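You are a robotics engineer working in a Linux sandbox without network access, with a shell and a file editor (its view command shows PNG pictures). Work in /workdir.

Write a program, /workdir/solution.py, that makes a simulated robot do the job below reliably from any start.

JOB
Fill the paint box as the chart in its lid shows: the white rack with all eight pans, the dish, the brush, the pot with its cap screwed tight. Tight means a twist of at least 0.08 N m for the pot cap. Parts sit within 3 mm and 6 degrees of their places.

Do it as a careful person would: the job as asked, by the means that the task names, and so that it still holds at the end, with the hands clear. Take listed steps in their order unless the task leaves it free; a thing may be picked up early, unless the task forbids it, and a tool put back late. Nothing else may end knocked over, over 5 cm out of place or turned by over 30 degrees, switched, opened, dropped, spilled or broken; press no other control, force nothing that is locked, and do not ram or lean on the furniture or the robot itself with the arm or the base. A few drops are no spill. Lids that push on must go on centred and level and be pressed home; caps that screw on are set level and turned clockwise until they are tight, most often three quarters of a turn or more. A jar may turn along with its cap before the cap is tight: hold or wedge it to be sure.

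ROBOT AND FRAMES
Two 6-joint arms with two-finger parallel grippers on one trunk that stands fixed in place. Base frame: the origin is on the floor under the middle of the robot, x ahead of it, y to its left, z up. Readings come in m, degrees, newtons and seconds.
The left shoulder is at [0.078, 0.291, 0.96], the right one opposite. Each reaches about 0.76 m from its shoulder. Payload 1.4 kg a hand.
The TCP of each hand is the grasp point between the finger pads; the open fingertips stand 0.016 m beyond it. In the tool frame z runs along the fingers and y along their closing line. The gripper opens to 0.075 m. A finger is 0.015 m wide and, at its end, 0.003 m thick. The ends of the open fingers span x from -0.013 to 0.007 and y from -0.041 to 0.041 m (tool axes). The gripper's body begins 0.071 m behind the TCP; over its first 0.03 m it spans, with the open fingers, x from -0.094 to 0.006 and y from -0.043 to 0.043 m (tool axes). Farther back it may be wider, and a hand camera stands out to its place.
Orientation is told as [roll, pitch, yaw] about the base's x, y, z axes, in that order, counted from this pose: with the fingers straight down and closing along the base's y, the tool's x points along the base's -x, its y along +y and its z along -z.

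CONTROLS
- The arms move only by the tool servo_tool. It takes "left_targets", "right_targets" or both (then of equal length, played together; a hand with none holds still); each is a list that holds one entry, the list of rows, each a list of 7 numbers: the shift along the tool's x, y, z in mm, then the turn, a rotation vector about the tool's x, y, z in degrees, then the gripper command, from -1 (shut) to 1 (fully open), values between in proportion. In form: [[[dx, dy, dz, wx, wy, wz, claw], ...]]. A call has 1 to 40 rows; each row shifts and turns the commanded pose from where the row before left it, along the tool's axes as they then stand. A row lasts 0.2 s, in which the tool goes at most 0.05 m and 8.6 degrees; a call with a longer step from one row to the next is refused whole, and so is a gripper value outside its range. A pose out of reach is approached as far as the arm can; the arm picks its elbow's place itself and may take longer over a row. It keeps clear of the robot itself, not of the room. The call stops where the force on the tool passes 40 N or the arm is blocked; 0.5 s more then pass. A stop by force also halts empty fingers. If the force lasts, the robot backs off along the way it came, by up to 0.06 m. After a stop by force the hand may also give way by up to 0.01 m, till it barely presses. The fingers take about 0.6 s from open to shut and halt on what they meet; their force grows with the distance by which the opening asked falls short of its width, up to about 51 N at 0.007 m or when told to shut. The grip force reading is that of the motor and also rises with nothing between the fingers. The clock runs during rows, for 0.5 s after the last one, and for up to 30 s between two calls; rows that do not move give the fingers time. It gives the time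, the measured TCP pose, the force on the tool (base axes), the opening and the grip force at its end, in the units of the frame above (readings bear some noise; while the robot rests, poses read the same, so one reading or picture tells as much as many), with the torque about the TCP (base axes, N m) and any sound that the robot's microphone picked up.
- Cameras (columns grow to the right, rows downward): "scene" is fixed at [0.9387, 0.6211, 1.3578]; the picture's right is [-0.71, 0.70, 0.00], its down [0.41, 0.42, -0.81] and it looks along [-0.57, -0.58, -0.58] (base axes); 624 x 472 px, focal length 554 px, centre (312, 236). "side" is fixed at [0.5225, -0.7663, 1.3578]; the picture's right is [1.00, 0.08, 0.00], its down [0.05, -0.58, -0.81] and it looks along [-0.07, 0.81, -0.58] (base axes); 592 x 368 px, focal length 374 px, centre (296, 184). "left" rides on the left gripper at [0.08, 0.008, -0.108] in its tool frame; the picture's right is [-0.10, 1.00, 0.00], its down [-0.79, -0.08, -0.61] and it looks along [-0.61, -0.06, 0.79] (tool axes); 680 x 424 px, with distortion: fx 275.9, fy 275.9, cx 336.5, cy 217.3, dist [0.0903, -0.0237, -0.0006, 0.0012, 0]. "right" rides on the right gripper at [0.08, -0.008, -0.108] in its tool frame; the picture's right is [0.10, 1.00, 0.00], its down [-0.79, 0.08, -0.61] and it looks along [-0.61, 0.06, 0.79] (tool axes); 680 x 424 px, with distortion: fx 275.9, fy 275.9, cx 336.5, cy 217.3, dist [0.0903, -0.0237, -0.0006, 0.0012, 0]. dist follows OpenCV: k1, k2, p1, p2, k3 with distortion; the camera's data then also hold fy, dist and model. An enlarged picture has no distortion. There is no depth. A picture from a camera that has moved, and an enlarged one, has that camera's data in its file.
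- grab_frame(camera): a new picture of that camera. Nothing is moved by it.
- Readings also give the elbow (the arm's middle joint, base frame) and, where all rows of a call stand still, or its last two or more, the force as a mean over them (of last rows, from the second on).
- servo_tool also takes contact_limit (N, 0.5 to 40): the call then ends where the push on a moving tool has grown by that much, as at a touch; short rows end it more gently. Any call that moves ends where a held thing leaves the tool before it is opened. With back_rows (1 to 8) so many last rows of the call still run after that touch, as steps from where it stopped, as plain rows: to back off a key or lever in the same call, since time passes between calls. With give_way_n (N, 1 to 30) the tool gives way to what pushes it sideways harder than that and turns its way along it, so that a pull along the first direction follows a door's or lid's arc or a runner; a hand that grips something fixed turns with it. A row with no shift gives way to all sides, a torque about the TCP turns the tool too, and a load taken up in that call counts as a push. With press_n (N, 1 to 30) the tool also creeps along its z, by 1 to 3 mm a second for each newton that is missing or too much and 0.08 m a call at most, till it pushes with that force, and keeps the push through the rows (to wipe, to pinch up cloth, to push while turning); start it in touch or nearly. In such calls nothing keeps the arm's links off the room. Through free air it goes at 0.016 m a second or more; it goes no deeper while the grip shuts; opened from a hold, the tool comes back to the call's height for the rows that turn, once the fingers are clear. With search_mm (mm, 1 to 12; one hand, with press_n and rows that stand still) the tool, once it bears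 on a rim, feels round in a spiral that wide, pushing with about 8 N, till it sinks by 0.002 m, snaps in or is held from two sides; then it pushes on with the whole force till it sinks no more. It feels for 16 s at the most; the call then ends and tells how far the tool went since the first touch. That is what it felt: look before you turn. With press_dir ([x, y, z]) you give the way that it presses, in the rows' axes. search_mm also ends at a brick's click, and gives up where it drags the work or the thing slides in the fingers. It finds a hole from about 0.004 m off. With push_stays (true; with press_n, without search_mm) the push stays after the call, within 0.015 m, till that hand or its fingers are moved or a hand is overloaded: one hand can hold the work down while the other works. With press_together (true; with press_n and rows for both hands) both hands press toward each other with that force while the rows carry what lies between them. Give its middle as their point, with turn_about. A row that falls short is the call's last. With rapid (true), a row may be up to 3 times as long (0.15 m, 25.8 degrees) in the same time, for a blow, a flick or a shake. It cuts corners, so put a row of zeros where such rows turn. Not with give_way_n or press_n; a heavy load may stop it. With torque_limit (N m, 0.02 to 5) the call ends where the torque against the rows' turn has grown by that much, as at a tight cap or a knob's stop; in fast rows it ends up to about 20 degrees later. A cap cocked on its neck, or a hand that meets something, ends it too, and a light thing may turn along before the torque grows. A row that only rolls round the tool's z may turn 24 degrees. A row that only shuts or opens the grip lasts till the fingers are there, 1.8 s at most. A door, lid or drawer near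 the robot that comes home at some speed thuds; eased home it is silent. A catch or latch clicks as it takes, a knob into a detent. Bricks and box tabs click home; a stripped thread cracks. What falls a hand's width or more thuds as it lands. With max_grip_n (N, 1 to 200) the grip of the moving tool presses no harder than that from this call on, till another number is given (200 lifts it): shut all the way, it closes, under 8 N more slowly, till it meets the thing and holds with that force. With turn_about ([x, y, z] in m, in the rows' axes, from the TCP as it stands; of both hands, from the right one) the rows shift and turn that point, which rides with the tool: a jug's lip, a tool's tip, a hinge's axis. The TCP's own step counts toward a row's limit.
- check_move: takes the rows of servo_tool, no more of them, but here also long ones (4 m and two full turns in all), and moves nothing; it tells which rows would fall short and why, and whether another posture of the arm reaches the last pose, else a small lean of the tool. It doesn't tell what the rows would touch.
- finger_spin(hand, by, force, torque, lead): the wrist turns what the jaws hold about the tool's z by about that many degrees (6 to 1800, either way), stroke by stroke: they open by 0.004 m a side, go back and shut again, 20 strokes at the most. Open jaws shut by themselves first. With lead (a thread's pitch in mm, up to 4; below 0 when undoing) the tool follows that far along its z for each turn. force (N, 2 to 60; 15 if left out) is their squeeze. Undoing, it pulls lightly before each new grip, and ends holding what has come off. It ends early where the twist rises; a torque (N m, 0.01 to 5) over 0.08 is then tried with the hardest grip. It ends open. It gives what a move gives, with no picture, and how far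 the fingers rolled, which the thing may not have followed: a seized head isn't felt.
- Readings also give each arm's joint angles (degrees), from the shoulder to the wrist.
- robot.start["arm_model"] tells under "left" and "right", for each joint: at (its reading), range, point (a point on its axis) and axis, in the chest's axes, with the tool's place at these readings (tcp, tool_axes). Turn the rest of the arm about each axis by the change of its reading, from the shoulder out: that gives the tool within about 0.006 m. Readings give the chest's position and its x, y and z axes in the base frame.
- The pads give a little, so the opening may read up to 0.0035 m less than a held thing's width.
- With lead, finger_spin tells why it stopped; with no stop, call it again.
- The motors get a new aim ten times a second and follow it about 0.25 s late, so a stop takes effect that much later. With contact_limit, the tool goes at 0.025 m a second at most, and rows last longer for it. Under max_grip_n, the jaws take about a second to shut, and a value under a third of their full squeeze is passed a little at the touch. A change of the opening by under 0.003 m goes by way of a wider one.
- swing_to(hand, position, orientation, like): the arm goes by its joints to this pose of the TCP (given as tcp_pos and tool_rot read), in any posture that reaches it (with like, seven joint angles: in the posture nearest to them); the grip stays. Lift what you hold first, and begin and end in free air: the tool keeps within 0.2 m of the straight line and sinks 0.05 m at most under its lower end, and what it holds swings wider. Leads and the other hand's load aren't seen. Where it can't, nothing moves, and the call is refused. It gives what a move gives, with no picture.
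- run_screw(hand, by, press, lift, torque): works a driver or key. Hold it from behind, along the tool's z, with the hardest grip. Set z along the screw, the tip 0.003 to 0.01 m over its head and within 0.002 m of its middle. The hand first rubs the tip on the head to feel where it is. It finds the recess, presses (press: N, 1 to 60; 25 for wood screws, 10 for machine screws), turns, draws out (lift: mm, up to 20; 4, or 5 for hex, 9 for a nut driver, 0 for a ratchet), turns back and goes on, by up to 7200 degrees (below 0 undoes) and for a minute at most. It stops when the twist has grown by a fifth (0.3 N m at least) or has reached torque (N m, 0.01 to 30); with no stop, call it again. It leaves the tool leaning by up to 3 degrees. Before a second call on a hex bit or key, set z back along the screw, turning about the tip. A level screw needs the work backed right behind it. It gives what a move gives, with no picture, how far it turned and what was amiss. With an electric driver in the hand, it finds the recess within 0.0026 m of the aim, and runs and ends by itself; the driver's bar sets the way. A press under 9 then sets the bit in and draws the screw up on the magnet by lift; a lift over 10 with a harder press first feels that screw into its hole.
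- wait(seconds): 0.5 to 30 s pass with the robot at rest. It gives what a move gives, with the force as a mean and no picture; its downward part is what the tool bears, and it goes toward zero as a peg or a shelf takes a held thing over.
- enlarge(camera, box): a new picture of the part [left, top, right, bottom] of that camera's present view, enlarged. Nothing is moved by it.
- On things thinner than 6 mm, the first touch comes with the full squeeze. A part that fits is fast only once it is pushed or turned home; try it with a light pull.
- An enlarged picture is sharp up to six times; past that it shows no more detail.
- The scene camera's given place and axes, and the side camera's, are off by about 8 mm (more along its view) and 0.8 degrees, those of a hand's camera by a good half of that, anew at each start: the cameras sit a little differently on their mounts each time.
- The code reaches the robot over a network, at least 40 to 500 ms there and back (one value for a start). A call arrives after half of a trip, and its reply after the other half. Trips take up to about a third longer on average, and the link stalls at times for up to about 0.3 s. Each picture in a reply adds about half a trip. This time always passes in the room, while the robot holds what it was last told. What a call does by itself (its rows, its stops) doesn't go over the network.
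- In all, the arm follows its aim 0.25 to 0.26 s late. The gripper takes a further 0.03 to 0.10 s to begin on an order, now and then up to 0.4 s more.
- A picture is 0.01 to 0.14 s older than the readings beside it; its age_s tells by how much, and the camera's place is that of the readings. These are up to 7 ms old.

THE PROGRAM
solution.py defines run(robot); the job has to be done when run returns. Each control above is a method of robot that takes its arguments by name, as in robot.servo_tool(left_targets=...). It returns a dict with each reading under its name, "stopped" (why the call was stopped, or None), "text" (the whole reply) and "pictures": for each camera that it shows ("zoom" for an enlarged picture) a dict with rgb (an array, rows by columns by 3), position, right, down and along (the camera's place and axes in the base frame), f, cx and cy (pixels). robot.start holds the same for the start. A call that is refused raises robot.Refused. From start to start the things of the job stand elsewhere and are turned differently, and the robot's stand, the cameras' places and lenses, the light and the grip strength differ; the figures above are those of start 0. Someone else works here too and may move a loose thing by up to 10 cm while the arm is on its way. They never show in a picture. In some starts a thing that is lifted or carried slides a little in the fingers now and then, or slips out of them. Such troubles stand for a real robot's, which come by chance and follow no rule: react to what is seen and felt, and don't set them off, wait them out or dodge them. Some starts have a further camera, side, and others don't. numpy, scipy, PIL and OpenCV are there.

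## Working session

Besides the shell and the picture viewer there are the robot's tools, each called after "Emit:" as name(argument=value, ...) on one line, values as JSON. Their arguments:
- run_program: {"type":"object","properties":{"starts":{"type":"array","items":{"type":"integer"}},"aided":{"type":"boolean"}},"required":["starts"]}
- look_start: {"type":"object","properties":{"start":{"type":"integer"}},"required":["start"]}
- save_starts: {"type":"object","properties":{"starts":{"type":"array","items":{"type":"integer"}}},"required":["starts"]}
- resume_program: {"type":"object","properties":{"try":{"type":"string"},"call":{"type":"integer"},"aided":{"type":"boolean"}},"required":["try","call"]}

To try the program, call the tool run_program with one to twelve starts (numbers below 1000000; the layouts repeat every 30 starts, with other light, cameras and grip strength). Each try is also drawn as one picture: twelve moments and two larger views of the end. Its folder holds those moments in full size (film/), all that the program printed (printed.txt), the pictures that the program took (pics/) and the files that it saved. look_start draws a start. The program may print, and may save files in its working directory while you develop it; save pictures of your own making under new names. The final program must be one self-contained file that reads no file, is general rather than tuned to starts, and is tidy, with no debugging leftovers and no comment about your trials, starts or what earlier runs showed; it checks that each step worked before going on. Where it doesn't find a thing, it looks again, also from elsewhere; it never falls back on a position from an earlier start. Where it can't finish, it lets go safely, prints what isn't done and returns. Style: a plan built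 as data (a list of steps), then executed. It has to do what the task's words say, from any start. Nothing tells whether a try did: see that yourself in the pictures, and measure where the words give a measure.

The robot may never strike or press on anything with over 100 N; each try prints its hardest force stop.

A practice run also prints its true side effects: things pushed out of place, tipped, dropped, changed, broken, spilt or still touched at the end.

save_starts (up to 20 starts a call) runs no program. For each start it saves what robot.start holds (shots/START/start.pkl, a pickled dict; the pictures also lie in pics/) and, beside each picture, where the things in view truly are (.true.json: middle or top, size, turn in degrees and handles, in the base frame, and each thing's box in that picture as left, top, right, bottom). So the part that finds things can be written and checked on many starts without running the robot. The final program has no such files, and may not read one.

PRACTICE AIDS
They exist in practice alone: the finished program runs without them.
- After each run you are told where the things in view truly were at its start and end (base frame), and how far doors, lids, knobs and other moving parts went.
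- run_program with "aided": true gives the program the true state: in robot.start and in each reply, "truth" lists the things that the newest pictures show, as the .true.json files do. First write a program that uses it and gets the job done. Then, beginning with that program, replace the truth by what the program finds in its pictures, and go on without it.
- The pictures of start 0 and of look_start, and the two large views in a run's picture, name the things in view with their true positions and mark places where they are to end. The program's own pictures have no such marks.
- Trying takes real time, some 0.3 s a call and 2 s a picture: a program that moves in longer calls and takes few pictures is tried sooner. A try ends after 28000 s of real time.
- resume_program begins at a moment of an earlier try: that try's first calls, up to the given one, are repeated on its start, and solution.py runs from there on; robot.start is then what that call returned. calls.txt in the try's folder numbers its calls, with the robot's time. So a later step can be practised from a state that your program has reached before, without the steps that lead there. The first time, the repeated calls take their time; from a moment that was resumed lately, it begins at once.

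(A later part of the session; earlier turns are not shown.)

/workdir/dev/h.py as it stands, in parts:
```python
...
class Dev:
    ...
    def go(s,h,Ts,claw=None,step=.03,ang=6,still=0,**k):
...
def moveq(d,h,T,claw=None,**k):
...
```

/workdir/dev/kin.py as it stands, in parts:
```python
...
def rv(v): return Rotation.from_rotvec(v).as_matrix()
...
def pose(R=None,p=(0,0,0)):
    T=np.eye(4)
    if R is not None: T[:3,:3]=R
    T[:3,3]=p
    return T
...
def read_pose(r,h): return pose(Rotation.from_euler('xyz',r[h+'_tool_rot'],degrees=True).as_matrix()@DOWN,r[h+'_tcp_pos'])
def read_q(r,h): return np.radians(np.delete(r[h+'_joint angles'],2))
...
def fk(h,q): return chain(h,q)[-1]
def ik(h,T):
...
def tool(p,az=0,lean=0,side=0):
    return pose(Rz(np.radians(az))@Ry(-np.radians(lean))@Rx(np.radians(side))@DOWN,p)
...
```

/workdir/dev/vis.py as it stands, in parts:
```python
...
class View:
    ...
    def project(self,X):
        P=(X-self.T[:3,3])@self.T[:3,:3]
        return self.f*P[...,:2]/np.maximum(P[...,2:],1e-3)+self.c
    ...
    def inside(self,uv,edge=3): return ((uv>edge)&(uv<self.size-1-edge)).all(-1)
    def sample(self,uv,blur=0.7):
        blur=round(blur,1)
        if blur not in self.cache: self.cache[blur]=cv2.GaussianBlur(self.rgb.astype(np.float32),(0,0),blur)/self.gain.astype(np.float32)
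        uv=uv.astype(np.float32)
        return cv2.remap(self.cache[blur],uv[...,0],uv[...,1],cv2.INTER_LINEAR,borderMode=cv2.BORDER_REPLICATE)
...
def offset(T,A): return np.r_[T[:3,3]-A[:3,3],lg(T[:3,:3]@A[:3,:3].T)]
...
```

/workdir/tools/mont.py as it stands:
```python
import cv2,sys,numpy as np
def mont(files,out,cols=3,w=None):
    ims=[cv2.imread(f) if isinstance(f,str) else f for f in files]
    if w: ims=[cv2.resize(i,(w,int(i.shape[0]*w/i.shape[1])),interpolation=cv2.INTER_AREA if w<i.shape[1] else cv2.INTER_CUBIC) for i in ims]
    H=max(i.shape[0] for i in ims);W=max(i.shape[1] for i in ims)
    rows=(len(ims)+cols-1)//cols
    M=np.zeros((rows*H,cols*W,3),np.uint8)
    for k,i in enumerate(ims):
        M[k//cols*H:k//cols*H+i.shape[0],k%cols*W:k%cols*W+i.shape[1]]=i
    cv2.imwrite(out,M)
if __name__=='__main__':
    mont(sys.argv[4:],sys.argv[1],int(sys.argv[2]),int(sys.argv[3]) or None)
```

View /workdir/view/a.png

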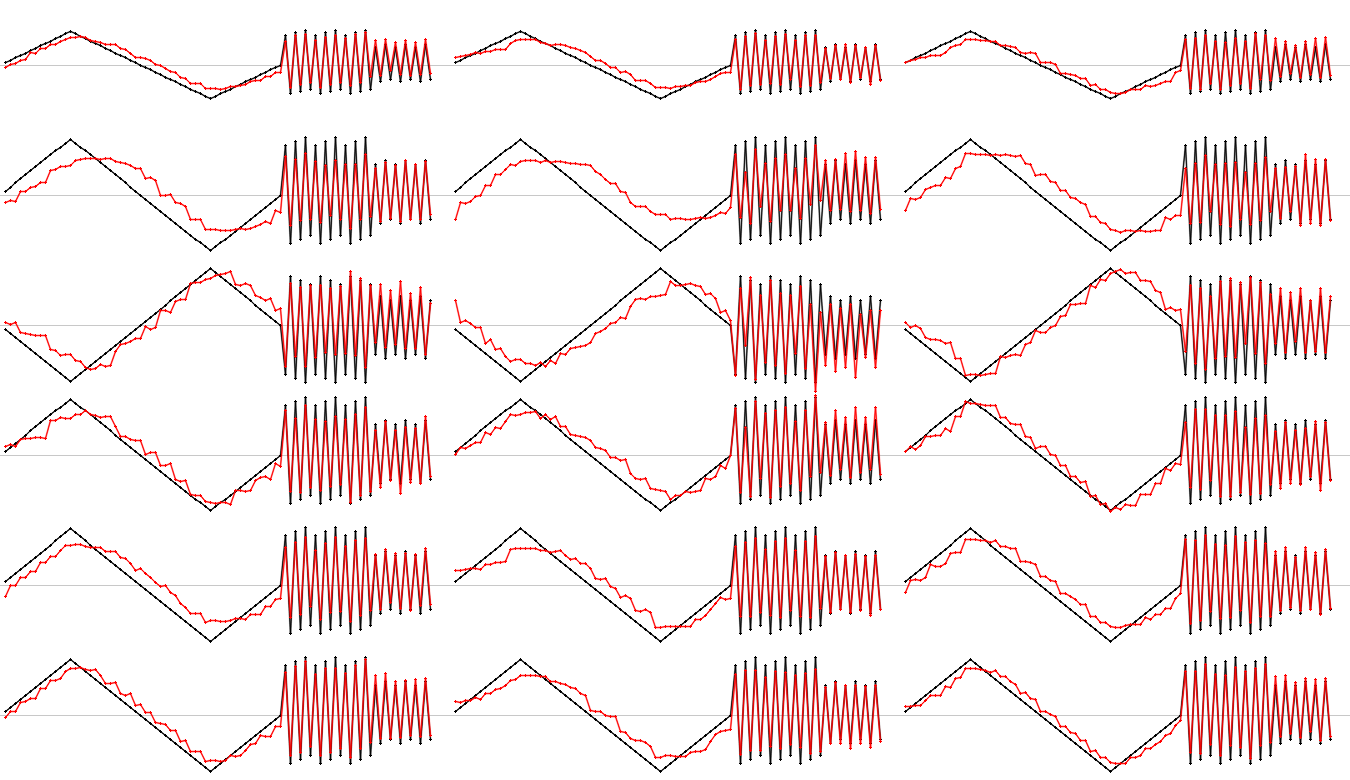

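```bash
cd /workdir; cat > tools/d2.py <<'E'
import sys,pickle; sys.path.insert(0,'dev')
from geo import *
for st,h in ((11,'left'),):
    O=[o for o in pickle.load(open(f'runs/008_start{st}/out.pkl','rb')) if o[1]==h]
    print(np.degrees(O[0][2]))
    for a,b in list(zip(O,O[1:]))[2:42]:
        print(np.degrees(b[4]-a[4]).round(2),np.degrees(b[3]-a[3]).round(1),np.degrees(b[2]-b[4]).round(2),((fk(h,b[4])-fk(h,a[4]))[:3,3]*1e3).round(1),b[5])
    print(((fk(h,b[2])-fk(h,a[2]))[:3,3]*1e3).round(1))
E
python tools/d2.py
```

```text
[10.649  39.7871 82.3079 50.238  91.6573 10.6287]
[ 0.09  0.1  -0.17  0.17 -0.02 -0.01] [0.1 0.  0.  0.  0.  0. ] [ 0.12  0.92 -0.61  0.34  0.56  0.34] [-0.1 -0.7  0. ] [-2.7, 1.4, 0.0]
[ 0.04  0.42 -0.46  0.48  0.15  0.25] [ 0.   0.5 -0.6  0.6  0.1  0.2] [ 0.2   0.71 -0.35  0.06  0.61  0.29] [-0.3  0.  -1. ] [0.3, 0.6, -0.3]
[ 0.08  0.09 -0.07  0.    0.64  0.28] [0.1 0.1 0.  0.  0.6 0.3] [ 0.24  0.81 -0.49  0.26  0.16  0.21] [ 0.4  1.  -0.4] [-2.8, 1.5, -0.7]
[-0.03  0.09 -0.04  0.02 -0.12 -0.03] [0.  0.1 0.  0.  0.  0. ] [ 0.39  0.92 -0.65  0.44  0.49  0.44] [-0.1 -0.1 -0.5] [-1.5, 0.2, 0.8]
[ 0.01  0.   -0.01  0.    0.    0.01] [0. 0. 0. 0. 0. 0.] [ 0.49  1.12 -0.84  0.63  0.68  0.62] [ 0.  -0.1  0. ] [-1.6, 0.6, -0.3]
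[ 0.16  0.38 -0.17  0.34  0.15  0.47] [ 0.1  0.4 -0.2  0.3  0.1  0.4] [ 0.46  0.93 -0.87  0.5   0.73  0.36] [-1.4 -0.8 -1.9] [-4.5, 1.9, -0.3]
[ 0.25 -0.06  0.08 -0.11  0.52 -0.05] [ 0.3  0.  -0.1  0.   0.5  0. ] [ 0.33  1.2  -1.15  0.8   0.41  0.6 ] [ 0.1 -0.3  0.1] [-3.6, 0.6, 0.3]
[ 0.1   0.53 -0.82  0.72  0.06  0.4 ] [ 0.1  0.4 -0.7  0.7  0.1  0.4] [ 0.35  0.86 -0.53  0.29  0.55  0.4 ] [ 0.3 -0.9 -0.3] [-1.4, 0.6, 0.2]
[ 0.05  0.09 -0.01  0.02 -0.02  0.05] [0.1 0.1 0.  0.  0.  0.1] [ 0.42  0.97 -0.72  0.47  0.77  0.55] [-0.3 -0.4 -0.6] [-2.0, 0.8, -1.0]
[ 0.23  0.67 -0.86  0.75  0.64  0.45] [ 0.2  0.6 -0.7  0.6  0.6  0.5] [ 0.31  0.5  -0.07 -0.08  0.33  0.3 ] [ 0.2 -0.2 -1.1] [-4.4, 2.7, 0.4]
[ 0.03 -0.05  0.05 -0.1   0.02  0.03] [0. 0. 0. 0. 0. 0.] [ 0.4   0.75 -0.32  0.22  0.5   0.47] [ 0.2 -0.2  0.1] [-2.4, 0.4, 1.0]
[-0.03 -0.    0.03 -0.03 -0.   -0.03] [ 0.   0.   0.   0.   0.  -0.1] [ 0.3   0.55 -0.15  0.04  0.3   0.3 ] [ 0.   0.2 -0.1] [-1.9, 0.1, 0.4]
[-0.04 -0.01 -0.07 -0.05 -0.08 -0.05] [-0.1  0.   0.  -0.2  0.   0. ] [ 0.23  0.36  0.12 -0.11  0.18  0.15] [ 0.6 -0.   0.3] [0.2, -0.9, 0.7]
[-0.01 -0.02  0.06 -0.04 -0.   -0.01] [0.  0.  0.  0.1 0.  0. ] [ 0.12  0.18  0.26 -0.27 -0.02 -0.04] [-0.1  0.1 -0.1] [0.4, 1.0, 1.3]
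[-0.03 -0.04  0.02 -0.01 -0.11 -0.13] [ 0.  -0.1  0.  -0.1 -0.1 -0.1] [ 0.03  0.02  0.44 -0.46 -0.11 -0.11] [0.  0.  0.2] [3.2, -0.9, 0.1]
[ 0.01  0.03 -0.    0.    0.11  0.11] [0.  0.1 0.  0.  0.1 0. ] [-0.1  -0.21  0.65 -0.66 -0.41 -0.42] [-0.   0.2 -0.2] [1.8, 0.0, 0.5]
[-0.22 -0.01  0.85 -0.61 -0.29 -0.31] [-0.2  0.   0.9 -0.6 -0.3 -0.3] [ 0.   -0.4  -0.01 -0.25 -0.32 -0.31] [-2.   1.4 -3.4] [0.1, -1.0, -0.9]
[ 0.04  0.01 -0.04  0.03  0.    0.04] [ 0.  -0.1  0.   0.   0.   0.1] [-0.16 -0.61  0.23 -0.48 -0.53 -0.54] [ 0.  -0.3  0.1] [2.2, -0.8, -0.2]
[-0.08 -0.04  0.11 -0.3  -0.08 -0.28] [ 0.   0.   0.  -0.2 -0.1 -0.3] [-0.2  -0.76  0.32 -0.39 -0.64 -0.46] [ 0.8  0.4 -0.2] [2.6, -0.9, -0.6]
[-0.02 -0.03  0.07 -0.05 -0.01 -0.12] [-0.1  0.   0.   0.   0.  -0.1] [-0.3  -0.94  0.45 -0.54 -0.83 -0.54] [-0.1  0.2 -0.1] [1.4, -0.9, -0.9]
[-0.25  0.04 -0.1   0.01 -0.65 -0.46] [-0.2  0.   0.  -0.1 -0.6 -0.4] [-0.17 -1.18  0.75 -0.74 -0.38 -0.29] [0.4 0.2 0.1] [2.0, -1.6, -0.1]
[-0.05 -0.39  0.57 -0.59 -0.01  0.04] [-0.1 -0.4  0.7 -0.6 -0.1  0. ] [-0.23 -0.99  0.37 -0.35 -0.56 -0.52] [0.2 0.3 0.3] [3.6, -1.6, -0.9]
[ 0.01 -0.05  0.09 -0.05 -0.03 -0.29] [ 0.   0.   0.   0.   0.  -0.4] [-0.36 -1.14  0.49 -0.5  -0.73 -0.43] [-0.2  0.1  0. ] [2.4, -1.4, -0.8]
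[-0.03 -0.57  0.61 -0.57 -0.1  -0.04] [ 0.  -0.5  0.5 -0.5 -0.1  0. ] [-0.45 -0.77  0.08 -0.13 -0.83 -0.59] [ 0.2 -0.1  1.4] [4.5, -1.0, -0.5]
[-0.43  0.07 -0.09  0.09 -0.6  -0.62] [-0.4  0.   0.   0.  -0.6 -0.6] [-0.15 -1.04  0.36 -0.42 -0.43 -0.17] [ 0.2  1.8 -0.1] [3.1, -1.9, -0.2]
[-0.01 -0.01 -0.    0.02 -0.   -0.01] [0. 0. 0. 0. 0. 0.] [-0.25 -1.23  0.57 -0.64 -0.62 -0.36] [0.  0.1 0.1] [0.6, -0.7, 0.2]
[-0.01 -0.37  0.24 -0.43 -0.22 -0.12] [-0.1 -0.3  0.2 -0.4 -0.2 -0.2] [-0.37 -1.06  0.52 -0.41 -0.61 -0.44] [ 1.1 -0.7  1.5] [4.8, -2.3, 0.6]
[-0.12 -0.03  0.08 -0.05 -0.01 -0.11] [-0.1 -0.1  0.   0.1  0.   0. ] [-0.37 -1.23  0.65 -0.56 -0.79 -0.52] [ 0.   0.9 -0.1] [2.5, -0.9, -1.0]
[-0.42 -0.4   0.46 -0.47 -0.61 -0.52] [-0.4 -0.4  0.5 -0.5 -0.7 -0.6] [-0.07 -1.03  0.39 -0.29 -0.39 -0.2 ] [0.5 1.6 0.9] [4.1, -0.2, 0.1]
[ 0.   -0.02  0.04 -0.02  0.    0.  ] [0. 0. 0. 0. 0. 0.] [-0.2  -1.21  0.55 -0.47 -0.59 -0.41] [-0.1  0.   0. ] [3.9, -1.1, -0.7]
[-0.06 -0.33  0.56 -0.56 -0.18 -0.26] [ 0.  -0.3  0.5 -0.6 -0.2 -0.3] [-0.26 -1.07  0.19 -0.12 -0.61 -0.34] [-0.1  0.1  0. ] [0.9, -1.2, -1.2]
[-0.05 -0.03  0.01  0.01 -0.11 -0.05] [-0.1  0.   0.   0.   0.   0. ] [-0.33 -1.24  0.38 -0.32 -0.7  -0.49] [-0.   0.1  0.2] [2.3, -1.0, -0.4]
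[-0.15 -0.21  0.06 -0.3  -0.28 -0.36] [-0.2 -0.3  0.1 -0.3 -0.3 -0.4] [-0.3  -1.23  0.52 -0.22 -0.62 -0.34] [1.4 0.3 1.2] [3.9, -1.5, 1.3]
[-0.03 -0.1  -0.03  0.03  0.01 -0.03] [ 0.1 -0.1  0.   0.   0.   0. ] [-0.39 -1.33  0.75 -0.45 -0.83 -0.51] [0.3 0.2 0.8] [3.7, -1.2, -0.3]
[-0.33 -0.59  0.93 -0.73 -0.63 -0.53] [-0.4 -0.5  0.9 -0.7 -0.6 -0.5] [-0.19 -0.94  0.02  0.08 -0.4  -0.18] [-0.8  1.1  0.3] [-1.3, 0.1, -0.8]
[ 0.02  0.01 -0.08  0.08  0.    0.02] [ 0.1 -0.1  0.   0.   0.   0.1] [-0.33 -1.15  0.3  -0.2  -0.61 -0.41] [ 0.1 -0.2  0.3] [0.0, -0.1, -0.7]
[-0.25 -0.33  0.36 -0.47 -0.29 -0.35] [-0.3 -0.3  0.4 -0.5 -0.3 -0.4] [-0.21 -1.02  0.14  0.07 -0.51 -0.26] [0.8 1.1 0.8] [-1.8, 0.0, -1.0]
[ 0.   -0.02 -0.03  0.06  0.    0.  ] [ 0.  -0.1  0.   0.   0.   0. ] [-0.33 -1.2   0.37 -0.18 -0.71 -0.46] [0.  0.  0.3] [2.1, -1.0, -1.0]
[-0.14 -0.3   0.36 -0.38 -0.2  -0.24] [-0.1 -0.2  0.2 -0.2 -0.2 -0.2] [-0.31 -1.1   0.22  0.   -0.72 -0.41] [0.3 0.6 0.6] [6.8, -2.0, -1.0]
[-0.04 -0.08  0.09  0.19 -0.03 -0.04] [-0.1 -0.1  0.2  0.1  0.  -0.1] [-0.15 -0.82 -0.07  0.01 -0.48 -0.18] [-1.1  0.4  0.2] [-0.7, 0.1, -1.4]
[-0.2 -0.4 -0.6]
```

```bash
cd /workdir; cat > solution.py <<'E'
import sys; sys.path.insert(0,'/workdir/dev')
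from h import *
from geo import *
def run(robot):
    d=Dev(robot);out=[]
    def step(h,qs,tag):
        r=d.go(h,[fk(h,q) for q in qs],step=.045,ang=8);out.append((tag,h,qs[-1].copy(),read_q(r,h),ik(h,read_pose(r,h)),r[h+'_wrist_force'],r['clock'],read_pose(r,h),r[h+'_torque']))
    h='left';T=tool((.45,.25,.85),0,8);moveq(d,h,T,still=1);q=ik(h,T);E=np.eye(6)
    for wig in (0,.45,1.):
      for j,pre,dq in ((0,.6,.04),(1,1.6,.04),(2,-1.2,-.05),(3,1.2,.08),(4,1.2,.1),(5,1.2,.15)):
        if wig and j>3: continue
        q=q+np.radians(pre)*E[j];step(h,[q],'pre')
        for i in range(16):
            q=q+np.radians(dq)*E[j];w=np.radians(wig)*E[5]
            step(h,[q+w,q-w,q] if wig==1 else [q+w*(-1)**i],'j%d w%.2f'%(j,wig))
      q=ik(h,T);moveq(d,h,T,still=1)
    pickle.dump(out,open('out.pkl','wb'))
E
cat > tools/d3.py <<'E'
import sys,pickle,glob; sys.path.insert(0,'dev')
from geo import *
O=pickle.load(open(sorted(glob.glob('runs/*/out.pkl'))[-1],'rb'))
for tag in dict.fromkeys(o[0] for o in O):
    if tag=='pre': continue
    I=[i for i,o in enumerate(O) if o[0]==tag];j=int(tag[1]);h='left'
    print(tag,'cmd step mm',round(np.linalg.norm((fk(h,O[I[2]][2])-fk(h,O[I[0]][2]))[:3,3])*500,2))
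    print('  dq ',' '.join('%5.2f'%np.degrees(O[i][4]-O[i-1][4])[j] for i in I))
    print('  mm ',' '.join('%5.1f'%(1e3*np.linalg.norm(O[i][7][:3,3]-O[i-1][7][:3,3])) for i in I))
    print('  lag',' '.join('%5.2f'%np.degrees(O[i][2]-O[i][4])[j] for i in I))
E
```

```text
(no output)
```

Emit:
run_program(starts=[3], aided=true)

```text
start 3: the program ran to its end; ended at 242 s after 242 calls; force stops 0; side effects: none; picture: runs/009_start3/film.png
truly, at the start (base frame, m): paint box middle [0.551, -0.056, 0.773], turned -89.0 degrees; pan rack middle [0.59, 0.209, 0.774], turned -93.0 degrees; yellow paint pan middle [0.472, 0.221, 0.768], turned -59.0 degrees; orange paint pan middle [0.432, 0.108, 0.768], turned -85.0 degrees; red paint pan middle [0.432, 0.308, 0.768], turned 147.0 degrees; pink paint pan middle [0.415, 0.04, 0.768], turned 156.0 degrees; purple paint pan middle [0.497, 0.178, 0.768], turned -80.0 degrees; blue paint pan middle [0.497, 0.268, 0.768], turned 62.0 degrees; green paint pan middle [0.516, 0.127, 0.768], turned -26.0 degrees; black paint pan middle [0.453, 0.168, 0.768], turned 14.0 degrees; mixing dish middle [0.425, -0.117, 0.768], turned -80.0 degrees; water pot middle [0.627, -0.318, 0.774], turned -4.0 degrees; paint brush middle [0.454, -0.313, 0.766], turned -118.0 degrees; pot cap middle [0.691, -0.325, 0.766], turned -81.0 degrees; paint box lid middle [0.664, -0.054, 0.836], turned to 110.0 degrees (shut 0.0, open 110.0)
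truly, at the end (base frame, m): paint box middle [0.551, -0.056, 0.773], turned -89.0 degrees; pan rack middle [0.59, 0.209, 0.774], turned -93.0 degrees; yellow paint pan middle [0.472, 0.221, 0.768], turned -59.0 degrees; orange paint pan middle [0.432, 0.108, 0.768], turned -85.0 degrees; red paint pan middle [0.432, 0.308, 0.768], turned 147.0 degrees; pink paint pan middle [0.415, 0.04, 0.768], turned 156.0 degrees; purple paint pan middle [0.497, 0.178, 0.768], turned -80.0 degrees; blue paint pan middle [0.497, 0.268, 0.768], turned 62.0 degrees; green paint pan middle [0.516, 0.127, 0.768], turned -26.0 degrees; black paint pan middle [0.453, 0.168, 0.768], turned 14.0 degrees; mixing dish middle [0.425, -0.117, 0.768], turned -80.0 degrees; water pot middle [0.627, -0.318, 0.774], turned -4.0 degrees; paint brush middle [0.454, -0.313, 0.766], turned -118.0 degrees; pot cap middle [0.691, -0.325, 0.766], turned -81.0 degrees; folded glasses middle [0.678, 0.12, 0.781], turned -86.0 degrees; glasses case middle [0.73, 0.3, 0.78], turned -80.0 degrees
truly, parts that move: paint box lid turns from 0 (shut) to 110 (open) degrees: 110 at the start, 110 to 110 on the way, 110 at the end
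```

```bash
cd /workdir; python tools/d3.py
```

```text
j0 w0.00 cmd step mm 0.27
  dq   0.04  0.20  0.05  0.04  0.05  0.09  0.08  0.00 -0.01  0.06  0.00  0.23  0.07 -0.03  0.02  0.07
  mm    1.5   1.7   0.3   0.9   0.3   0.7   0.5   0.0   0.1   0.4   0.0   1.6   0.5   0.3   0.2   0.6
  lag  0.38  0.22  0.22  0.22  0.21  0.17  0.13  0.17  0.22  0.21  0.25  0.06  0.02  0.09  0.12  0.09
j1 w0.00 cmd step mm 0.27
  dq  -0.01 -0.00  0.00  0.01  0.00  0.20  0.17  0.01  0.00  0.03  0.00  0.00  0.00  0.00  0.00 -0.01
  mm    0.1   0.2   0.0   0.1   0.0   1.6   1.4   0.2   0.0   0.3   0.0   0.0   0.1   0.0   0.0   0.1
  lag  0.53  0.57  0.61  0.64  0.68  0.52  0.40  0.42  0.46  0.48  0.52  0.56  0.59  0.63  0.67  0.72
j2 w0.00 cmd step mm 0.35
  dq  -0.13 -0.07 -0.29 -0.13 -0.03 -0.08  0.02 -0.02  0.00 -0.00 -0.03 -0.02 -0.03 -0.41  0.00 -0.13
  mm    0.9   0.5   2.1   0.8   0.1   0.2   0.3   0.2   0.1   0.5   0.5   0.2   0.1   2.9   0.0   1.2
  lag -0.38 -0.36 -0.12 -0.04 -0.06 -0.03 -0.10 -0.14 -0.19 -0.24 -0.26 -0.28 -0.30  0.06  0.01  0.09
j3 w0.00 cmd step mm 0.34
  dq   0.30  0.05 -0.11  0.10  0.01  0.60  0.01  0.00  0.02 -0.03  0.00  0.00  0.61 -0.01  0.00  0.00
  mm    1.9   0.1   0.2   0.2   0.2   2.6   0.9   0.0   0.2   0.3   0.0   0.0   2.3   0.4   0.0   0.0
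  lag  0.08  0.11  0.31  0.28  0.36 -0.16 -0.09 -0.01  0.05  0.15  0.23  0.31 -0.22 -0.13 -0.05  0.03
j4 w0.00 cmd step mm 0.29
  dq  -0.10 -0.00  0.00  0.39  0.01  0.00  0.28  0.01  0.00  0.41 -0.02 -0.00 -0.00  0.41 -0.00  0.00
  mm    0.5   0.1   0.0   1.6   0.7   0.1   0.6   0.5   0.0   1.0   0.4   0.1   0.1   0.2   1.0   0.1
  lag  0.88  0.98  1.08  0.79  0.88  0.98  0.79  0.88  0.98  0.67  0.78  0.88  0.99  0.67  0.77  0.87
j5 w0.00 cmd step mm 0.12
  dq   0.00  0.73 -0.01  0.00  0.00  0.59  0.00  0.00 -0.06  0.52  0.02  0.02  0.04  0.56 -0.01  0.00
  mm    0.0   0.6   0.2   0.0   0.0   0.5   0.1   0.1   0.4   0.4   0.1   0.9   0.4   0.3   0.1   0.1
  lag  0.79  0.21  0.37  0.52  0.67  0.23  0.38  0.53  0.74  0.37  0.50  0.63  0.74  0.33  0.50  0.65
j0 w0.45 cmd step mm 0.27
  dq   0.11 -0.01 -0.03 -0.01  0.03 -0.02  0.13 -0.09  0.12 -0.14  0.15  0.02  0.04 -0.00  0.06 -0.03
  mm    0.4   0.2   0.4   0.2   0.4   0.4   1.1   0.5   0.6   0.9   1.3   0.1   0.5   0.2   0.5   0.1
  lag -0.10 -0.05  0.02  0.07  0.08  0.14  0.05  0.18  0.10  0.28  0.17  0.19  0.19  0.24  0.21  0.28
j1 w0.45 cmd step mm 0.27
  dq   0.00 -0.01 -0.01 -0.01 -0.01 -0.07  0.10 -0.01  0.01  0.24  0.05  0.00 -0.01  0.08  0.14  0.03
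  mm    0.1   0.2   0.5   0.2   0.5   1.0   0.4   0.2   0.5   2.1   1.4   0.3   0.4   0.0   1.8   0.1
  lag  0.53  0.58  0.63  0.68  0.73  0.84  0.78  0.84  0.87  0.67  0.65  0.69  0.74  0.70  0.60  0.61
j2 w0.45 cmd step mm 0.35
  dq  -0.07 -0.01 -0.02  0.11 -0.33 -0.03 -0.02 -0.04 -0.05  0.11 -0.05 -0.14  0.00 -0.00 -0.12 -0.07
  mm    0.9   0.3   0.5   0.3   2.3   1.7   1.1   0.1   0.4   0.2   0.6   1.6   0.4   0.1   0.8   0.6
  lag  0.18  0.15  0.12 -0.04  0.24  0.22  0.19  0.18  0.18  0.03  0.02  0.11  0.06  0.01  0.08  0.10
j3 w0.45 cmd step mm 0.34
  dq   0.41  0.02 -0.02  0.62 -0.02 -0.04  0.05  0.26  0.01 -0.00 -0.01  0.09  0.15  0.41 -0.01 -0.01
  mm    1.7   0.4   0.9   1.4   0.2   1.0   1.2   2.4   1.4   0.0   0.4   1.0   0.2   1.4   0.3   0.3
  lag -0.43 -0.36 -0.26 -0.80 -0.70 -0.57 -0.55 -0.72 -0.66 -0.57 -0.49 -0.50 -0.57 -0.90 -0.81 -0.72
j0 w1.00 cmd step mm 0.27
  dq   0.07  0.02  0.02  0.08  0.01  0.02  0.04 -0.02  0.04  0.14  0.02  0.04  0.05  0.00  0.01  0.12
  mm    0.3   0.3   0.2   0.5   1.2   0.2   0.3   0.2   0.4   0.9   0.3   0.5   0.4   0.3   0.1   0.9
  lag  0.16  0.18  0.20  0.17  0.20  0.22  0.22  0.28  0.28  0.18  0.20  0.20  0.19  0.22  0.25  0.17
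j1 w1.00 cmd step mm 0.27
  dq  -0.01 -0.02  0.05  0.26  0.00 -0.00  0.01  0.01  0.01  0.01 -0.02  0.01  0.00  0.01  0.01 -0.01
  mm    0.3   0.1   0.2   2.1   0.1   0.1   0.1   0.3   0.1   0.1   0.5   0.1   0.0   0.1   0.2   0.2
  lag  0.88  0.94  0.94  0.72  0.75  0.80  0.83  0.86  0.89  0.92  0.98  1.01  1.05  1.08  1.11  1.16
j2 w1.00 cmd step mm 0.35
  dq  -0.79 -0.03  0.06 -0.06  0.04 -0.01 -0.26  0.01 -0.08  0.09 -0.07 -0.10 -0.03 -0.10 -0.01 -0.03
  mm    3.0   0.2   0.3   0.2   0.1   0.6   1.1   0.1   0.2   0.2   0.2   0.8   0.1   1.0   0.1   0.4
  lag  0.40  0.39  0.27  0.29  0.20  0.16  0.37  0.30  0.34  0.19  0.21  0.27  0.24  0.29  0.25  0.23
j3 w1.00 cmd step mm 0.34
  dq   0.26  0.28  0.03  0.19 -0.03  0.11  0.16 -0.01 -0.01  0.02  0.01 -0.05  0.53  0.05  0.16  0.01
  mm    0.9   0.9   0.1   0.5   0.1   0.4   0.3   0.2   0.4   0.1   0.3   0.4   2.1   0.7   0.8   0.2
  lag -0.79 -0.98 -0.93 -1.04 -0.93 -0.96 -1.04 -0.95 -0.87 -0.81 -0.74 -0.61 -1.06 -1.04 -1.12 -1.05
```

```bash
cd /workdir; sed -n '1,8p;60,64p' runs/009_start3/calls.txt | cut -c1-400; cat > tools/d4.py <<'E'
import sys,pickle,glob; sys.path.insert(0,'dev')
from geo import *
O=pickle.load(open('runs/009_start3/out.pkl','rb'))
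for i,o in enumerate(O):
    if i%17 in (0,8,16): print(i,o[0],np.degrees(o[2]-o[4]).round(2),(offset(fk('left',o[2]),o[7])*[1e3,1e3,1e3,57.3,57.3,57.3]).round(1),o[5],o[8])
E
python tools/d4.py
```

```text
1 3.0 s servo_tool
2 3.9 s servo_tool
3 5.0 s servo_tool
4 5.8 s servo_tool
5 6.7 s servo_tool
6 7.6 s servo_tool
7 8.5 s servo_tool
8 9.4 s servo_tool
60 55.0 s servo_tool
61 55.9 s servo_tool
62 56.7 s servo_tool
63 57.6 s servo_tool
64 58.5 s servo_tool
0 pre [ 0.38  0.61 -0.05 -0.71  0.43  0.08] [ 2.  -1.7 -3.9  0.4 -0.2 -0.2] [0.9, 0.9, 0.4] [-0.01, 0.09, -0.02]
8 j0 w0.00 [ 0.17  0.47 -0.07 -0.15  0.39  0.15] [ 0.1 -0.2 -2.8  0.4  0.2  0. ] [0.1, 0.2, -0.3] [-0.03, 0.01, -0.08]
16 j0 w0.00 [ 0.09  0.43 -0.06 -0.12  0.37 -0.05] [ 0.1  0.5 -2.6  0.4  0.2 -0.1] [-1.4, 1.2, 0.6] [-0.02, 0.06, -0.02]
17 pre [ 0.14  0.48  0.14  0.02  0.42 -0.01] [-1.9  0.5 -3.7  0.5  0.6 -0.1] [-0.6, -0.3, 0.2] [-0.02, 0.05, -0.01]
25 j1 w0.00 [ 0.1   0.42  0.12 -0.18  0.4   0.04] [-0.7  0.5 -3.2  0.4  0.3 -0. ] [-2.5, 0.3, 0.4] [-0.03, 0.02, 0.01]
33 j1 w0.00 [ 0.07  0.72  0.05 -0.1   0.39  0.01] [-1.3  0.8 -4.9  0.5  0.6 -0. ] [-0.7, -0.3, 0.8] [0.02, 0.05, 0.03]
34 pre [ 0.09  0.45 -0.46 -0.11  0.45  0.03] [ 2.3  0.3 -1.2  0.4 -0.2 -0. ] [-4.2, 0.7, -0.1] [0.0, -0.05, 0.01]
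42 j2 w0.00 [ 0.11  0.43 -0.14 -0.22  0.37 -0.04] [ 0.9  0.2 -2.4  0.4  0.  -0.1] [-1.6, 0.1, 0.5] [0.0, -0.02, 0.0]
50 j2 w0.00 [ 0.11  0.42  0.09 -0.32  0.4  -0.04] [ 0.1  0.5 -3.2  0.4  0.1 -0.1] [-1.1, 0.8, 0.5] [-0.01, 0.02, -0.01]
51 pre [0.05 0.33 0.23 0.3  0.27 0.  ] [-3.2  0.9 -3.   0.4  0.8 -0. ] [2.1, -0.3, 0.0] [0.02, 0.0, 0.0]
59 j3 w0.00 [ 0.06  0.36  0.16 -0.01  0.29 -0.01] [-1.5  0.7 -2.9  0.4  0.5 -0. ] [-1.8, -0.6, 0.9] [-0.01, -0.04, -0.04]
67 j3 w0.00 [0.18 0.27 0.25 0.03 0.37 0.  ] [-2.1  0.2 -2.7  0.4  0.5 -0.1] [-0.2, -0.8, -0.1] [0.01, -0.04, -0.01]
68 pre [-0.01  0.3   0.2  -0.06  0.67  0.02] [-1.2  2.2 -2.7  0.7  0.3  0.1] [-0.9, 0.4, -0.6] [-0.08, -0.03, -0.02]
76 j4 w0.00 [ 0.1   0.32  0.19 -0.14  0.88  0.02] [-0.9  2.  -2.8  0.9  0.2  0. ] [-0.2, 1.0, 0.7] [-0.06, -0.02, 0.01]
84 j4 w0.00 [ 0.09  0.37  0.12 -0.12  0.87  0.01] [-0.6  2.  -2.8  0.9  0.2  0. ] [1.7, -0.2, -0.2] [-0.05, 0.04, -0.02]
85 pre [ 0.12  0.35  0.13 -0.13  0.92  0.64] [-0.6  1.5 -2.8  0.9  0.2  0.6] [0.6, -0.5, 1.0] [-0.06, 0.01, -0.04]
93 j5 w0.00 [ 0.1   0.34  0.12 -0.15  0.89  0.53] [-0.4  1.6 -2.6  0.9  0.2  0.5] [0.6, 0.9, 0.3] [-0.05, 0.04, -0.03]
101 j5 w0.00 [ 0.11  0.34  0.14 -0.21  0.88  0.65] [-0.3  1.4 -2.8  0.8  0.1  0.6] [-0.7, 0.5, -0.6] [-0.04, 0.01, -0.03]
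102 pre [-0.03 -1.14  0.62 -0.81 -0.16 -0.15] [ 2.1 -0.4  4.8 -0.3 -1.3 -0.1] [0.7, -0.5, -0.9] [0.05, 0.0, 0.0]
110 j0 w0.45 [ 0.18 -1.1   0.71 -0.83 -0.13 -0.31] [ 1.4 -1.6  4.2 -0.3 -1.2 -0.5] [0.2, 0.2, -1.0] [0.07, 0.0, 0.05]
118 j0 w0.45 [ 0.28 -1.02  0.7  -0.8  -0.13 -0.13] [ 1.  -2.4  3.7 -0.3 -1.1 -0.4] [1.7, 0.5, -0.2] [0.01, -0.01, 0.05]
119 pre [ 0.26  0.49  0.53 -0.64 -0.13  0.2 ] [-1.7 -2.1 -5.4 -0.1  0.4 -0.1] [-0.1, 1.0, 1.1] [0.04, 0.06, -0.03]
127 j1 w0.45 [ 0.15  0.84  0.45 -0.68 -0.03 -0.36] [-1.6 -0.6 -7.3  0.1  0.6 -0.5] [-2.5, 0.2, 0.6] [0.0, 0.02, 0.01]
135 j1 w0.45 [ 0.11  0.61  0.51 -0.78  0.05 -0.31] [-1.  -0.2 -6.1  0.1  0.3 -0.4] [-2.3, 1.0, 0.3] [0.0, 0.0, 0.02]
136 pre [ 0.18  0.55  0.16 -0.86  0.16  0.12] [ 1.5 -1.1 -4.4  0.1 -0.2 -0. ] [-3.3, 0.8, -0.3] [0.04, 0.0, 0.01]
144 j2 w0.45 [ 0.12  0.44  0.18 -0.76  0.19 -0.49] [ 1.3 -0.1 -3.8  0.2 -0.2 -0.6] [-1.5, 0.0, 1.0] [-0.01, 0.03, 0.04]
152 j2 w0.45 [ 0.04  0.41  0.1  -0.54  0.26 -0.25] [ 1.   0.5 -3.2  0.3 -0.1 -0.3] [-1.7, 1.0, -1.0] [0.04, 0.02, 0.05]
153 pre [ 0.2   0.49 -0.02 -0.1   0.26  0.24] [-0.5 -0.7 -3.1  0.3  0.3  0.1] [-1.5, 0.0, -1.3] [0.0, -0.05, -0.01]
161 j3 w0.45 [ 0.34  0.46  0.27 -0.72  0.29 -0.08] [ 0.4 -1.5 -4.2  0.3 -0.  -0.4] [1.2, -0.1, 0.1] [0.01, 0.04, 0.02]
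169 j3 w0.45 [ 0.08  0.43  0.42 -0.72  0.23 -0.35] [-0.2  0.4 -4.6  0.3  0.1 -0.4] [-3.5, 0.6, -0.8] [0.01, -0.03, 0.02]
170 pre [ 0.18 -1.02  1.21 -1.36  0.25  0.07] [ 0.8 -0.7  1.6  0.1 -1.2 -0.1] [1.3, -0.2, -1.0] [0.03, -0.01, -0.02]
178 j0 w1.00 [ 0.28 -0.74  0.73 -0.96  0.35  0.24] [ 1.1 -1.3  1.7  0.2 -1.   0. ] [2.5, -0.3, 0.2] [0.0, 0.02, -0.02]
186 j0 w1.00 [ 0.17 -0.66  0.73 -0.94  0.34  0.22] [ 1.  -0.5  1.2  0.2 -0.9  0.1] [2.4, -0.5, -0.7] [0.01, 0.03, 0.0]
187 pre [ 0.15  0.83  0.66 -0.87  0.24  0.19] [-1.9 -0.2 -8.2  0.3  0.6  0.1] [0.0, -0.3, 1.3] [0.03, 0.01, -0.04]
195 j1 w1.00 [ 0.05  0.86  0.7  -1.11  0.29  0.08] [-1.   0.6 -8.5  0.3  0.4  0.1] [-1.3, 0.5, 0.5] [0.01, -0.01, 0.01]
203 j1 w1.00 [-0.06  1.16  0.55 -0.95  0.28 -0.02] [-1.4  1.4 -9.9  0.4  0.7  0.1] [0.0, 0.1, 0.1] [0.02, 0.03, -0.03]
204 pre [-0.08  1.17 -0.34 -0.96  0.25  0.06] [ 3.9  0.7 -6.5  0.2 -0.2  0.2] [-2.8, 1.2, -0.3] [0.01, 0.0, -0.03]
212 j2 w1.00 [-0.21  0.74  0.3  -1.07  0.28 -0.06] [ 1.7  2.1 -6.3  0.3 -0.1  0.2] [-3.1, 0.8, 0.3] [-0.02, -0.01, -0.04]
220 j2 w1.00 [-0.33  0.78  0.23 -1.15  0.22 -0.18] [ 2.5  2.8 -6.3  0.2 -0.2  0.2] [-1.5, 1.1, -0.3] [-0.04, -0.02, 0.01]
221 pre [-0.27  0.77  0.21 -0.61  0.32 -0.13] [ 0.3  2.9 -6.   0.4  0.3  0.2] [-0.1, 0.1, -0.9] [-0.03, -0.04, -0.02]
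229 j3 w1.00 [-0.29  0.64  0.62 -0.95  0.29 -0.25] [-0.3  3.1 -6.8  0.4  0.3  0.1] [-0.3, 0.5, 0.0] [-0.01, -0.04, 0.0]
237 j3 w1.00 [-0.4   0.69  0.49 -1.05  0.29 -0.27] [ 0.8  3.7 -6.7  0.3  0.1  0.2] [0.8, 0.0, 0.7] [0.04, -0.02, -0.02]
```

```bash
cd /workdir; cat > tools/d5.py <<'E'
import sys,pickle,glob; sys.path.insert(0,'dev')
from h import *
from geo import *
O=pickle.load(open('runs/009_start3/out.pkl','rb'))
class R:
    start=pickle.load(open('shots/3/start.pkl','rb'));calls=[]
    def servo_tool(s,**k): s.calls.append(k['left_targets'][0]);return dict(s.start,stopped=None)
import solution,os
os.chdir('/tmp');solution.run(R())
calls=R.calls;print(len(calls))
def play(f):
    T=read_pose(R.start,'left');out=[]
    for rows in calls:
        for r in rows: T=T@f(np.array(r))
        out.append(T)
    return out
ex=play(lambda r:pose(rv(np.radians(r[3:6])),r[:3]/1e3))
for name,f in dict(r1=lambda r:pose(rv(np.radians(r[3:6].round(1))),r[:3].round(1)/1e3),r2=lambda r:pose(rv(np.radians(r[3:6].round(2))),r[:3].round(2)/1e3),r12=lambda r:pose(rv(np.radians(r[3:6].round(2))),r[:3].round(1)/1e3),
  tf=lambda r:pose(rv(np.radians(r[3:6])))@pose(None,r[:3]/1e3)).items():
    P=play(f);print(name)
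    for i in (17,50,68,102,137,171,188,205,222,238): print('  ',i,np.degrees(ik('left',ex[i])-ik('left',P[i])).round(2))
E
PYTHONPATH=/workdir python tools/d5.py
```

```text
Traceback (most recent call last):
  File "/workdir/tools/d5.py", line 3, in <module>
    from geo import *
  File "/workdir/dev/geo.py", line 1, in <module>
    from vis import *
  File "/workdir/dev/vis.py", line 1, in <module>
    import cv2
ModuleNotFoundError: No module named 'cv2'
```

```bash
cd /workdir; sed -i "s/sys.path.insert(0,'dev')/sys.path.insert(0,'dev');sys.path.insert(0,'\/workdir')/" tools/d5.py; python tools/d5.py
```

```text
242
r1
   17 [ 0.05 -0.03  0.21 -0.05  0.21 -0.58]
   50 [ 0.09  0.02  0.47 -0.49  0.17 -0.54]
   68 [ 0.1  -0.37  1.26 -1.25  0.43 -0.56]
   102 [ 0.18 -0.44  1.38 -1.55  0.45 -0.69]
   137 [ 0.12  0.1   0.77 -0.87  0.34 -1.23]
   171 [ 0.21 -0.88  2.61 -2.83  0.57 -1.15]
   188 [ 0.19 -0.9   2.62 -2.83  0.47 -1.75]
   205 [-0.06 -0.15  1.63 -2.01  0.49 -2.06]
   222 [-0.19 -0.69  2.59 -3.14  0.39 -2.18]
   238 [-0.2  -0.92  3.09 -3.71  0.71 -2.21]
r2
   17 [ 0.03  0.01 -0.02  0.03  0.08  0.04]
   50 [ 0.1   0.02 -0.03  0.05  0.23  0.11]
   68 [ 0.1   0.   -0.01  0.04  0.22  0.1 ]
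   102 [ 0.09 -0.02  0.02  0.    0.22  0.09]
   137 [ 0.14 -0.   -0.03  0.05  0.36  0.14]
   171 [ 0.17 -0.   -0.03  0.05  0.42  0.16]
   188 [ 0.21 -0.01 -0.03  0.07  0.49  0.18]
   205 [ 0.17 -0.03  0.    0.05  0.42  0.15]
   222 [ 0.2  -0.05  0.04  0.04  0.47  0.18]
   238 [ 0.21 -0.06  0.06  0.02  0.48  0.19]
r12
   17 [-0.04 -0.15  0.23 -0.05  0.07 -0.03]
   50 [ 0.07  0.01  0.31 -0.27  0.22  0.08]
   68 [-0.01 -0.05  0.58 -0.5   0.21 -0.01]
   102 [ 0.04  0.06  0.41 -0.47  0.21  0.04]
   137 [ 0.04  0.04  0.66 -0.69  0.35  0.03]
   171 [ 0.05  0.11  0.84 -0.94  0.41  0.04]
   188 [ 0.03  0.11  0.84 -0.92  0.47  0.  ]
   205 [-0.25  0.25  0.79 -1.02  0.38 -0.26]
   222 [-0.38  0.42  0.62 -1.02  0.39 -0.39]
   238 [-0.47  0.49  0.65 -1.13  0.41 -0.48]
tf
   17 [-0.02 -0.08  0.96 -0.87 -0.   -0.02]
   50 [-0.02  0.02  0.85 -0.87 -0.   -0.02]
   68 [-0.02  0.03  0.86 -0.89 -0.   -0.02]
   102 [-0.02  0.03  0.88 -0.91 -0.   -0.02]
   137 [ 0.    0.1   0.81 -0.91  0.    0.  ]
   171 [ 0.01  0.04  0.97 -1.01  0.    0.01]
   188 [ 0.04 -0.08  1.24 -1.16  0.01  0.04]
   205 [ 0.06 -0.23  1.56 -1.33  0.01  0.06]
   222 [ 0.09 -0.5   2.07 -1.57  0.01  0.09]
   238 [ 0.09 -0.74  2.53 -1.78  0.01  0.09]
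```

```bash
cd /workdir
cat >> tools/d5.py <<'E'
P=play(lambda r:pose(rv(np.radians(r[3:6].round(2))),r[:3].round(1)/1e3));P=[p for i,p in enumerate(P)]
# drop the calls that are not logged
idx=[i for i in range(len(P)) if i not in (0,103,172,241)];print(len(idx),len(O))
Q=[ik('left',P[i]) for i in idx]
for tag in dict.fromkeys(o[0] for o in O):
    if tag=='pre': continue
    I=[i for i,o in enumerate(O) if o[0]==tag];j=int(tag[1]);h='left'
    print(tag,' lag',' '.join('%5.2f'%np.degrees(Q[i]-O[i][4])[j] for i in [I[0]-1]+I),' all',np.degrees(Q[I[-1]]-O[I[-1]][4]).round(2))
E
python tools/d5.py | tail -15
```

```text
238 238
j0 w0.00  lag  0.40  0.40  0.24  0.24  0.24  0.23  0.19  0.16  0.20  0.25  0.24  0.28  0.09  0.06  0.13  0.16  0.13  all [ 0.13  0.58 -0.29 -0.07  0.29 -0.01]
j1 w0.00  lag  0.63  0.67  0.71  0.75  0.78  0.82  0.66  0.53  0.55  0.59  0.60  0.64  0.67  0.71  0.74  0.78  0.83  all [ 0.1   0.83 -0.31  0.12  0.24  0.04]
j2 w0.00  lag -0.81 -0.73 -0.71 -0.47 -0.38 -0.39 -0.37 -0.44 -0.47 -0.52 -0.56 -0.58 -0.60 -0.61 -0.25 -0.29 -0.21  all [ 0.03  0.4  -0.21 -0.05  0.18 -0.12]
j3 w0.00  lag  0.58  0.38  0.42  0.62  0.62  0.70  0.20  0.28  0.38  0.45  0.57  0.66  0.75  0.24  0.34  0.43  0.52  all [ 0.19  0.32 -0.33  0.52  0.15  0.02]
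j4 w0.00  lag  0.46  0.66  0.76  0.86  0.57  0.66  0.76  0.58  0.67  0.77  0.45  0.57  0.67  0.77  0.46  0.56  0.66  all [ 0.08  0.32 -0.31  0.36  0.66  0.01]
j5 w0.00  lag  0.63  0.78  0.20  0.36  0.50  0.65  0.21  0.36  0.50  0.71  0.34  0.47  0.60  0.71  0.30  0.46  0.61  all [ 0.07  0.27 -0.27  0.26  0.67  0.61]
j0 w0.45  lag -0.08 -0.15 -0.10 -0.03  0.02  0.03  0.09  0.01  0.14  0.06  0.24  0.14  0.16  0.16  0.20  0.18  0.25  all [ 0.25 -0.98  0.11 -0.26 -0.4  -0.15]
j1 w0.45  lag  0.51  0.55  0.60  0.64  0.69  0.73  0.84  0.78  0.83  0.86  0.65  0.63  0.67  0.71  0.67  0.57  0.57  all [ 0.07  0.57 -0.15 -0.1  -0.3  -0.34]
j2 w0.45  lag -0.51 -0.48 -0.51 -0.53 -0.69 -0.40 -0.42 -0.45 -0.46 -0.45 -0.60 -0.60 -0.51 -0.55 -0.60 -0.52 -0.50  all [-0.09  0.25 -0.5   0.19 -0.17 -0.38]
j3 w0.45  lag  0.64  0.32  0.40  0.51 -0.01  0.10  0.24  0.28  0.11  0.20  0.29  0.39  0.40  0.34  0.02  0.12  0.22  all [ 0.03  0.31 -0.43  0.22 -0.18 -0.39]
j0 w1.00  lag  0.12  0.10  0.12  0.15  0.11  0.15  0.17  0.17  0.24  0.24  0.14  0.16  0.16  0.15  0.19  0.23  0.15  all [ 0.15 -0.76 -0.11 -0.02 -0.14  0.22]
j1 w1.00  lag  0.70  0.74  0.79  0.78  0.55  0.58  0.62  0.64  0.66  0.69  0.71  0.77  0.79  0.82  0.84  0.86  0.91  all [ 0.21  0.91 -0.24  0.08 -0.09  0.26]
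j2 w1.00  lag -1.15 -0.39 -0.40 -0.50 -0.47 -0.54 -0.58 -0.36 -0.41 -0.36 -0.49 -0.46 -0.39 -0.41 -0.35 -0.38 -0.38  all [ 0.06  0.35 -0.38 -0.12 -0.17  0.22]
j3 w1.00  lag  0.42  0.25  0.06  0.11  0.01  0.13  0.11  0.04  0.13  0.22  0.29  0.37  0.50  0.06  0.09  0.02  0.10  all [ 0.08  0.19 -0.17  0.1  -0.12  0.22]
```

```bash
cd /workdir; cat tools/summ2.py | head -20; cat > tools/col.py <<'E'
import sys,pickle,json; sys.path.insert(0,'dev');sys.path.insert(0,'tools')
from geo import *
from mont import mont
ims=[]
for st in range(20):
    d=pickle.load(open(f'shots/{st}/start.pkl','rb'));t=''
    if st in (1,5,7,9,13,18): ims+=[d['pictures'][c]['rgb'][:,:,::-1] for c in ('scene','left')]
    for c,p in d['pictures'].items():
        v=View(p);X=np.stack(np.meshgrid(np.arange(.36,.7,.01),np.arange(-.4,.4,.01),[.76]),-1).reshape(-1,3);uv=v.project(X);uv=uv[v.inside(uv)]
        col=v.sample(uv[None])[0];k=(col[:,0]>1.3*col[:,1])&(col[:,1]>1.5*col[:,2])
        t+=' %s %3d %3d %3d (%.2f)'%(c[:2],*np.median(col[k],0),k.mean())
    print(st,t)
mont(ims,'view/a.png',4,400)
E
python tools/col.py
```

```text
import json,glob,pickle,sys,numpy as np
def truth(s):
    th={}
    for f in glob.glob(f'shots/{s}/pics/*.true.json'):
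        for t in json.load(open(f))['things']: th[t['name']]=t
    return th
if __name__=='__main__':
  names=set()
  for s in range(20):
    th=truth(s); names|=set(th)
    d=pickle.load(open(f'shots/{s}/start.pkl','rb'))
    o=f'{s:2d} {len(d["pictures"])} '
    for n in ['paint box','pan rack','mixing dish','paint brush','water pot','pot cap']:
        t=th.get(n)
        o+= f"{n.split()[1]} {t['centre'][0]:.2f},{t['centre'][1]:5.2f},{t['yaw']:4.0f} | " if t else 'none |'
    P=np.array([t['centre'] for n,t in th.items() if 'paint pan' in n])
    print(o,len(P),P.min(0)[:2],P.max(0)[:2], th['paint box']['foot_top_z'], 'mind',min(np.linalg.norm(a-b) for i,a in enumerate(P) for b in P[:i]).round(3))
  print(names)
0  sc 179  95  29 (0.80) ri 175  91  25 (0.70) le 174  94  28 (0.75) si 140  76  19 (0.78)
1  sc 135  80  30 (0.78) ri 141  76  22 (0.78) le 100  61  25 (0.71) si 152  80  22 (0.80)
2  sc 149  82  23 (0.79) ri 162  90  27 (0.51) le 151  84  29 (0.50) si 156  88  30 (0.72)
3  sc 170  98  38 (0.75) ri 182 100  28 (0.60) le 114  67  23 (0.68) si 162  92  32 (0.72)
4  sc 162  94  32 (0.70) ri 148  79  25 (0.47) le 147  79  25 (0.65) si 132  69  20 (0.80)
5  sc 147  84  36 (0.78) ri 153  84  27 (0.67) le  96  55  22 (0.79) si 139  74  22 (0.82)
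6  sc 176  98  29 (0.75) ri 133  67  18 (0.59) le 169  90  25 (0.66) si 156  83  22 (0.82)
7  sc 180  97  39 (0.79) ri 124  71  24 (0.74) le  75  44  18 (0.72) si 151  86  28 (0.76)
8  sc 182 101  32 (0.76) ri 168  91  27 (0.58) le 144  82  32 (0.44) si 161  88  26 (0.74)
9  sc 166  94  27 (0.74) ri 160  88  24 (0.53) le 145  82  29 (0.54) si 179 104  36 (0.73)
10  sc 170  93  31 (0.82) ri 155  90  29 (0.67) le 132  78  31 (0.59) si 153  82  35 (0.81)
11  sc 125  70  24 (0.67) ri 155  82  23 (0.50) le 162  88  25 (0.64) si 165  85  23 (0.75)
12  sc 162  88  30 (0.79) ri 124  76  22 (0.77) le 125  75  30 (0.63) si 146  86  26 (0.83)
13  sc 171  95  28 (0.81) ri 161  86  25 (0.66) le 166  90  28 (0.69) si 164  85  26 (0.81)
14  sc 183 101  28 (0.82) ri 152  84  23 (0.65) le 167  95  33 (0.63) si 178 101  37 (0.75)
15  sc 181  98  28 (0.78) ri 182  98  31 (0.66) le 160  85  26 (0.71) si 176  99  32 (0.74)
16  sc 162  85  22 (0.78) ri 160  82  24 (0.63) le  68  41  21 (0.47) si 159  81  24 (0.81)
17  sc 137  74  19 (0.81) ri 144  74  20 (0.59) le 140  74  23 (0.58) si 149  82  25 (0.75)
18  sc 151  80  23 (0.85) ri 162  85  23 (0.70) le 156  82  23 (0.78) si 186 101  30 (0.80)
19  sc 190 102  34 (0.71) ri 154  85  23 (0.49) le 173  95  30 (0.57) si 153  82  22 (0.76)
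```

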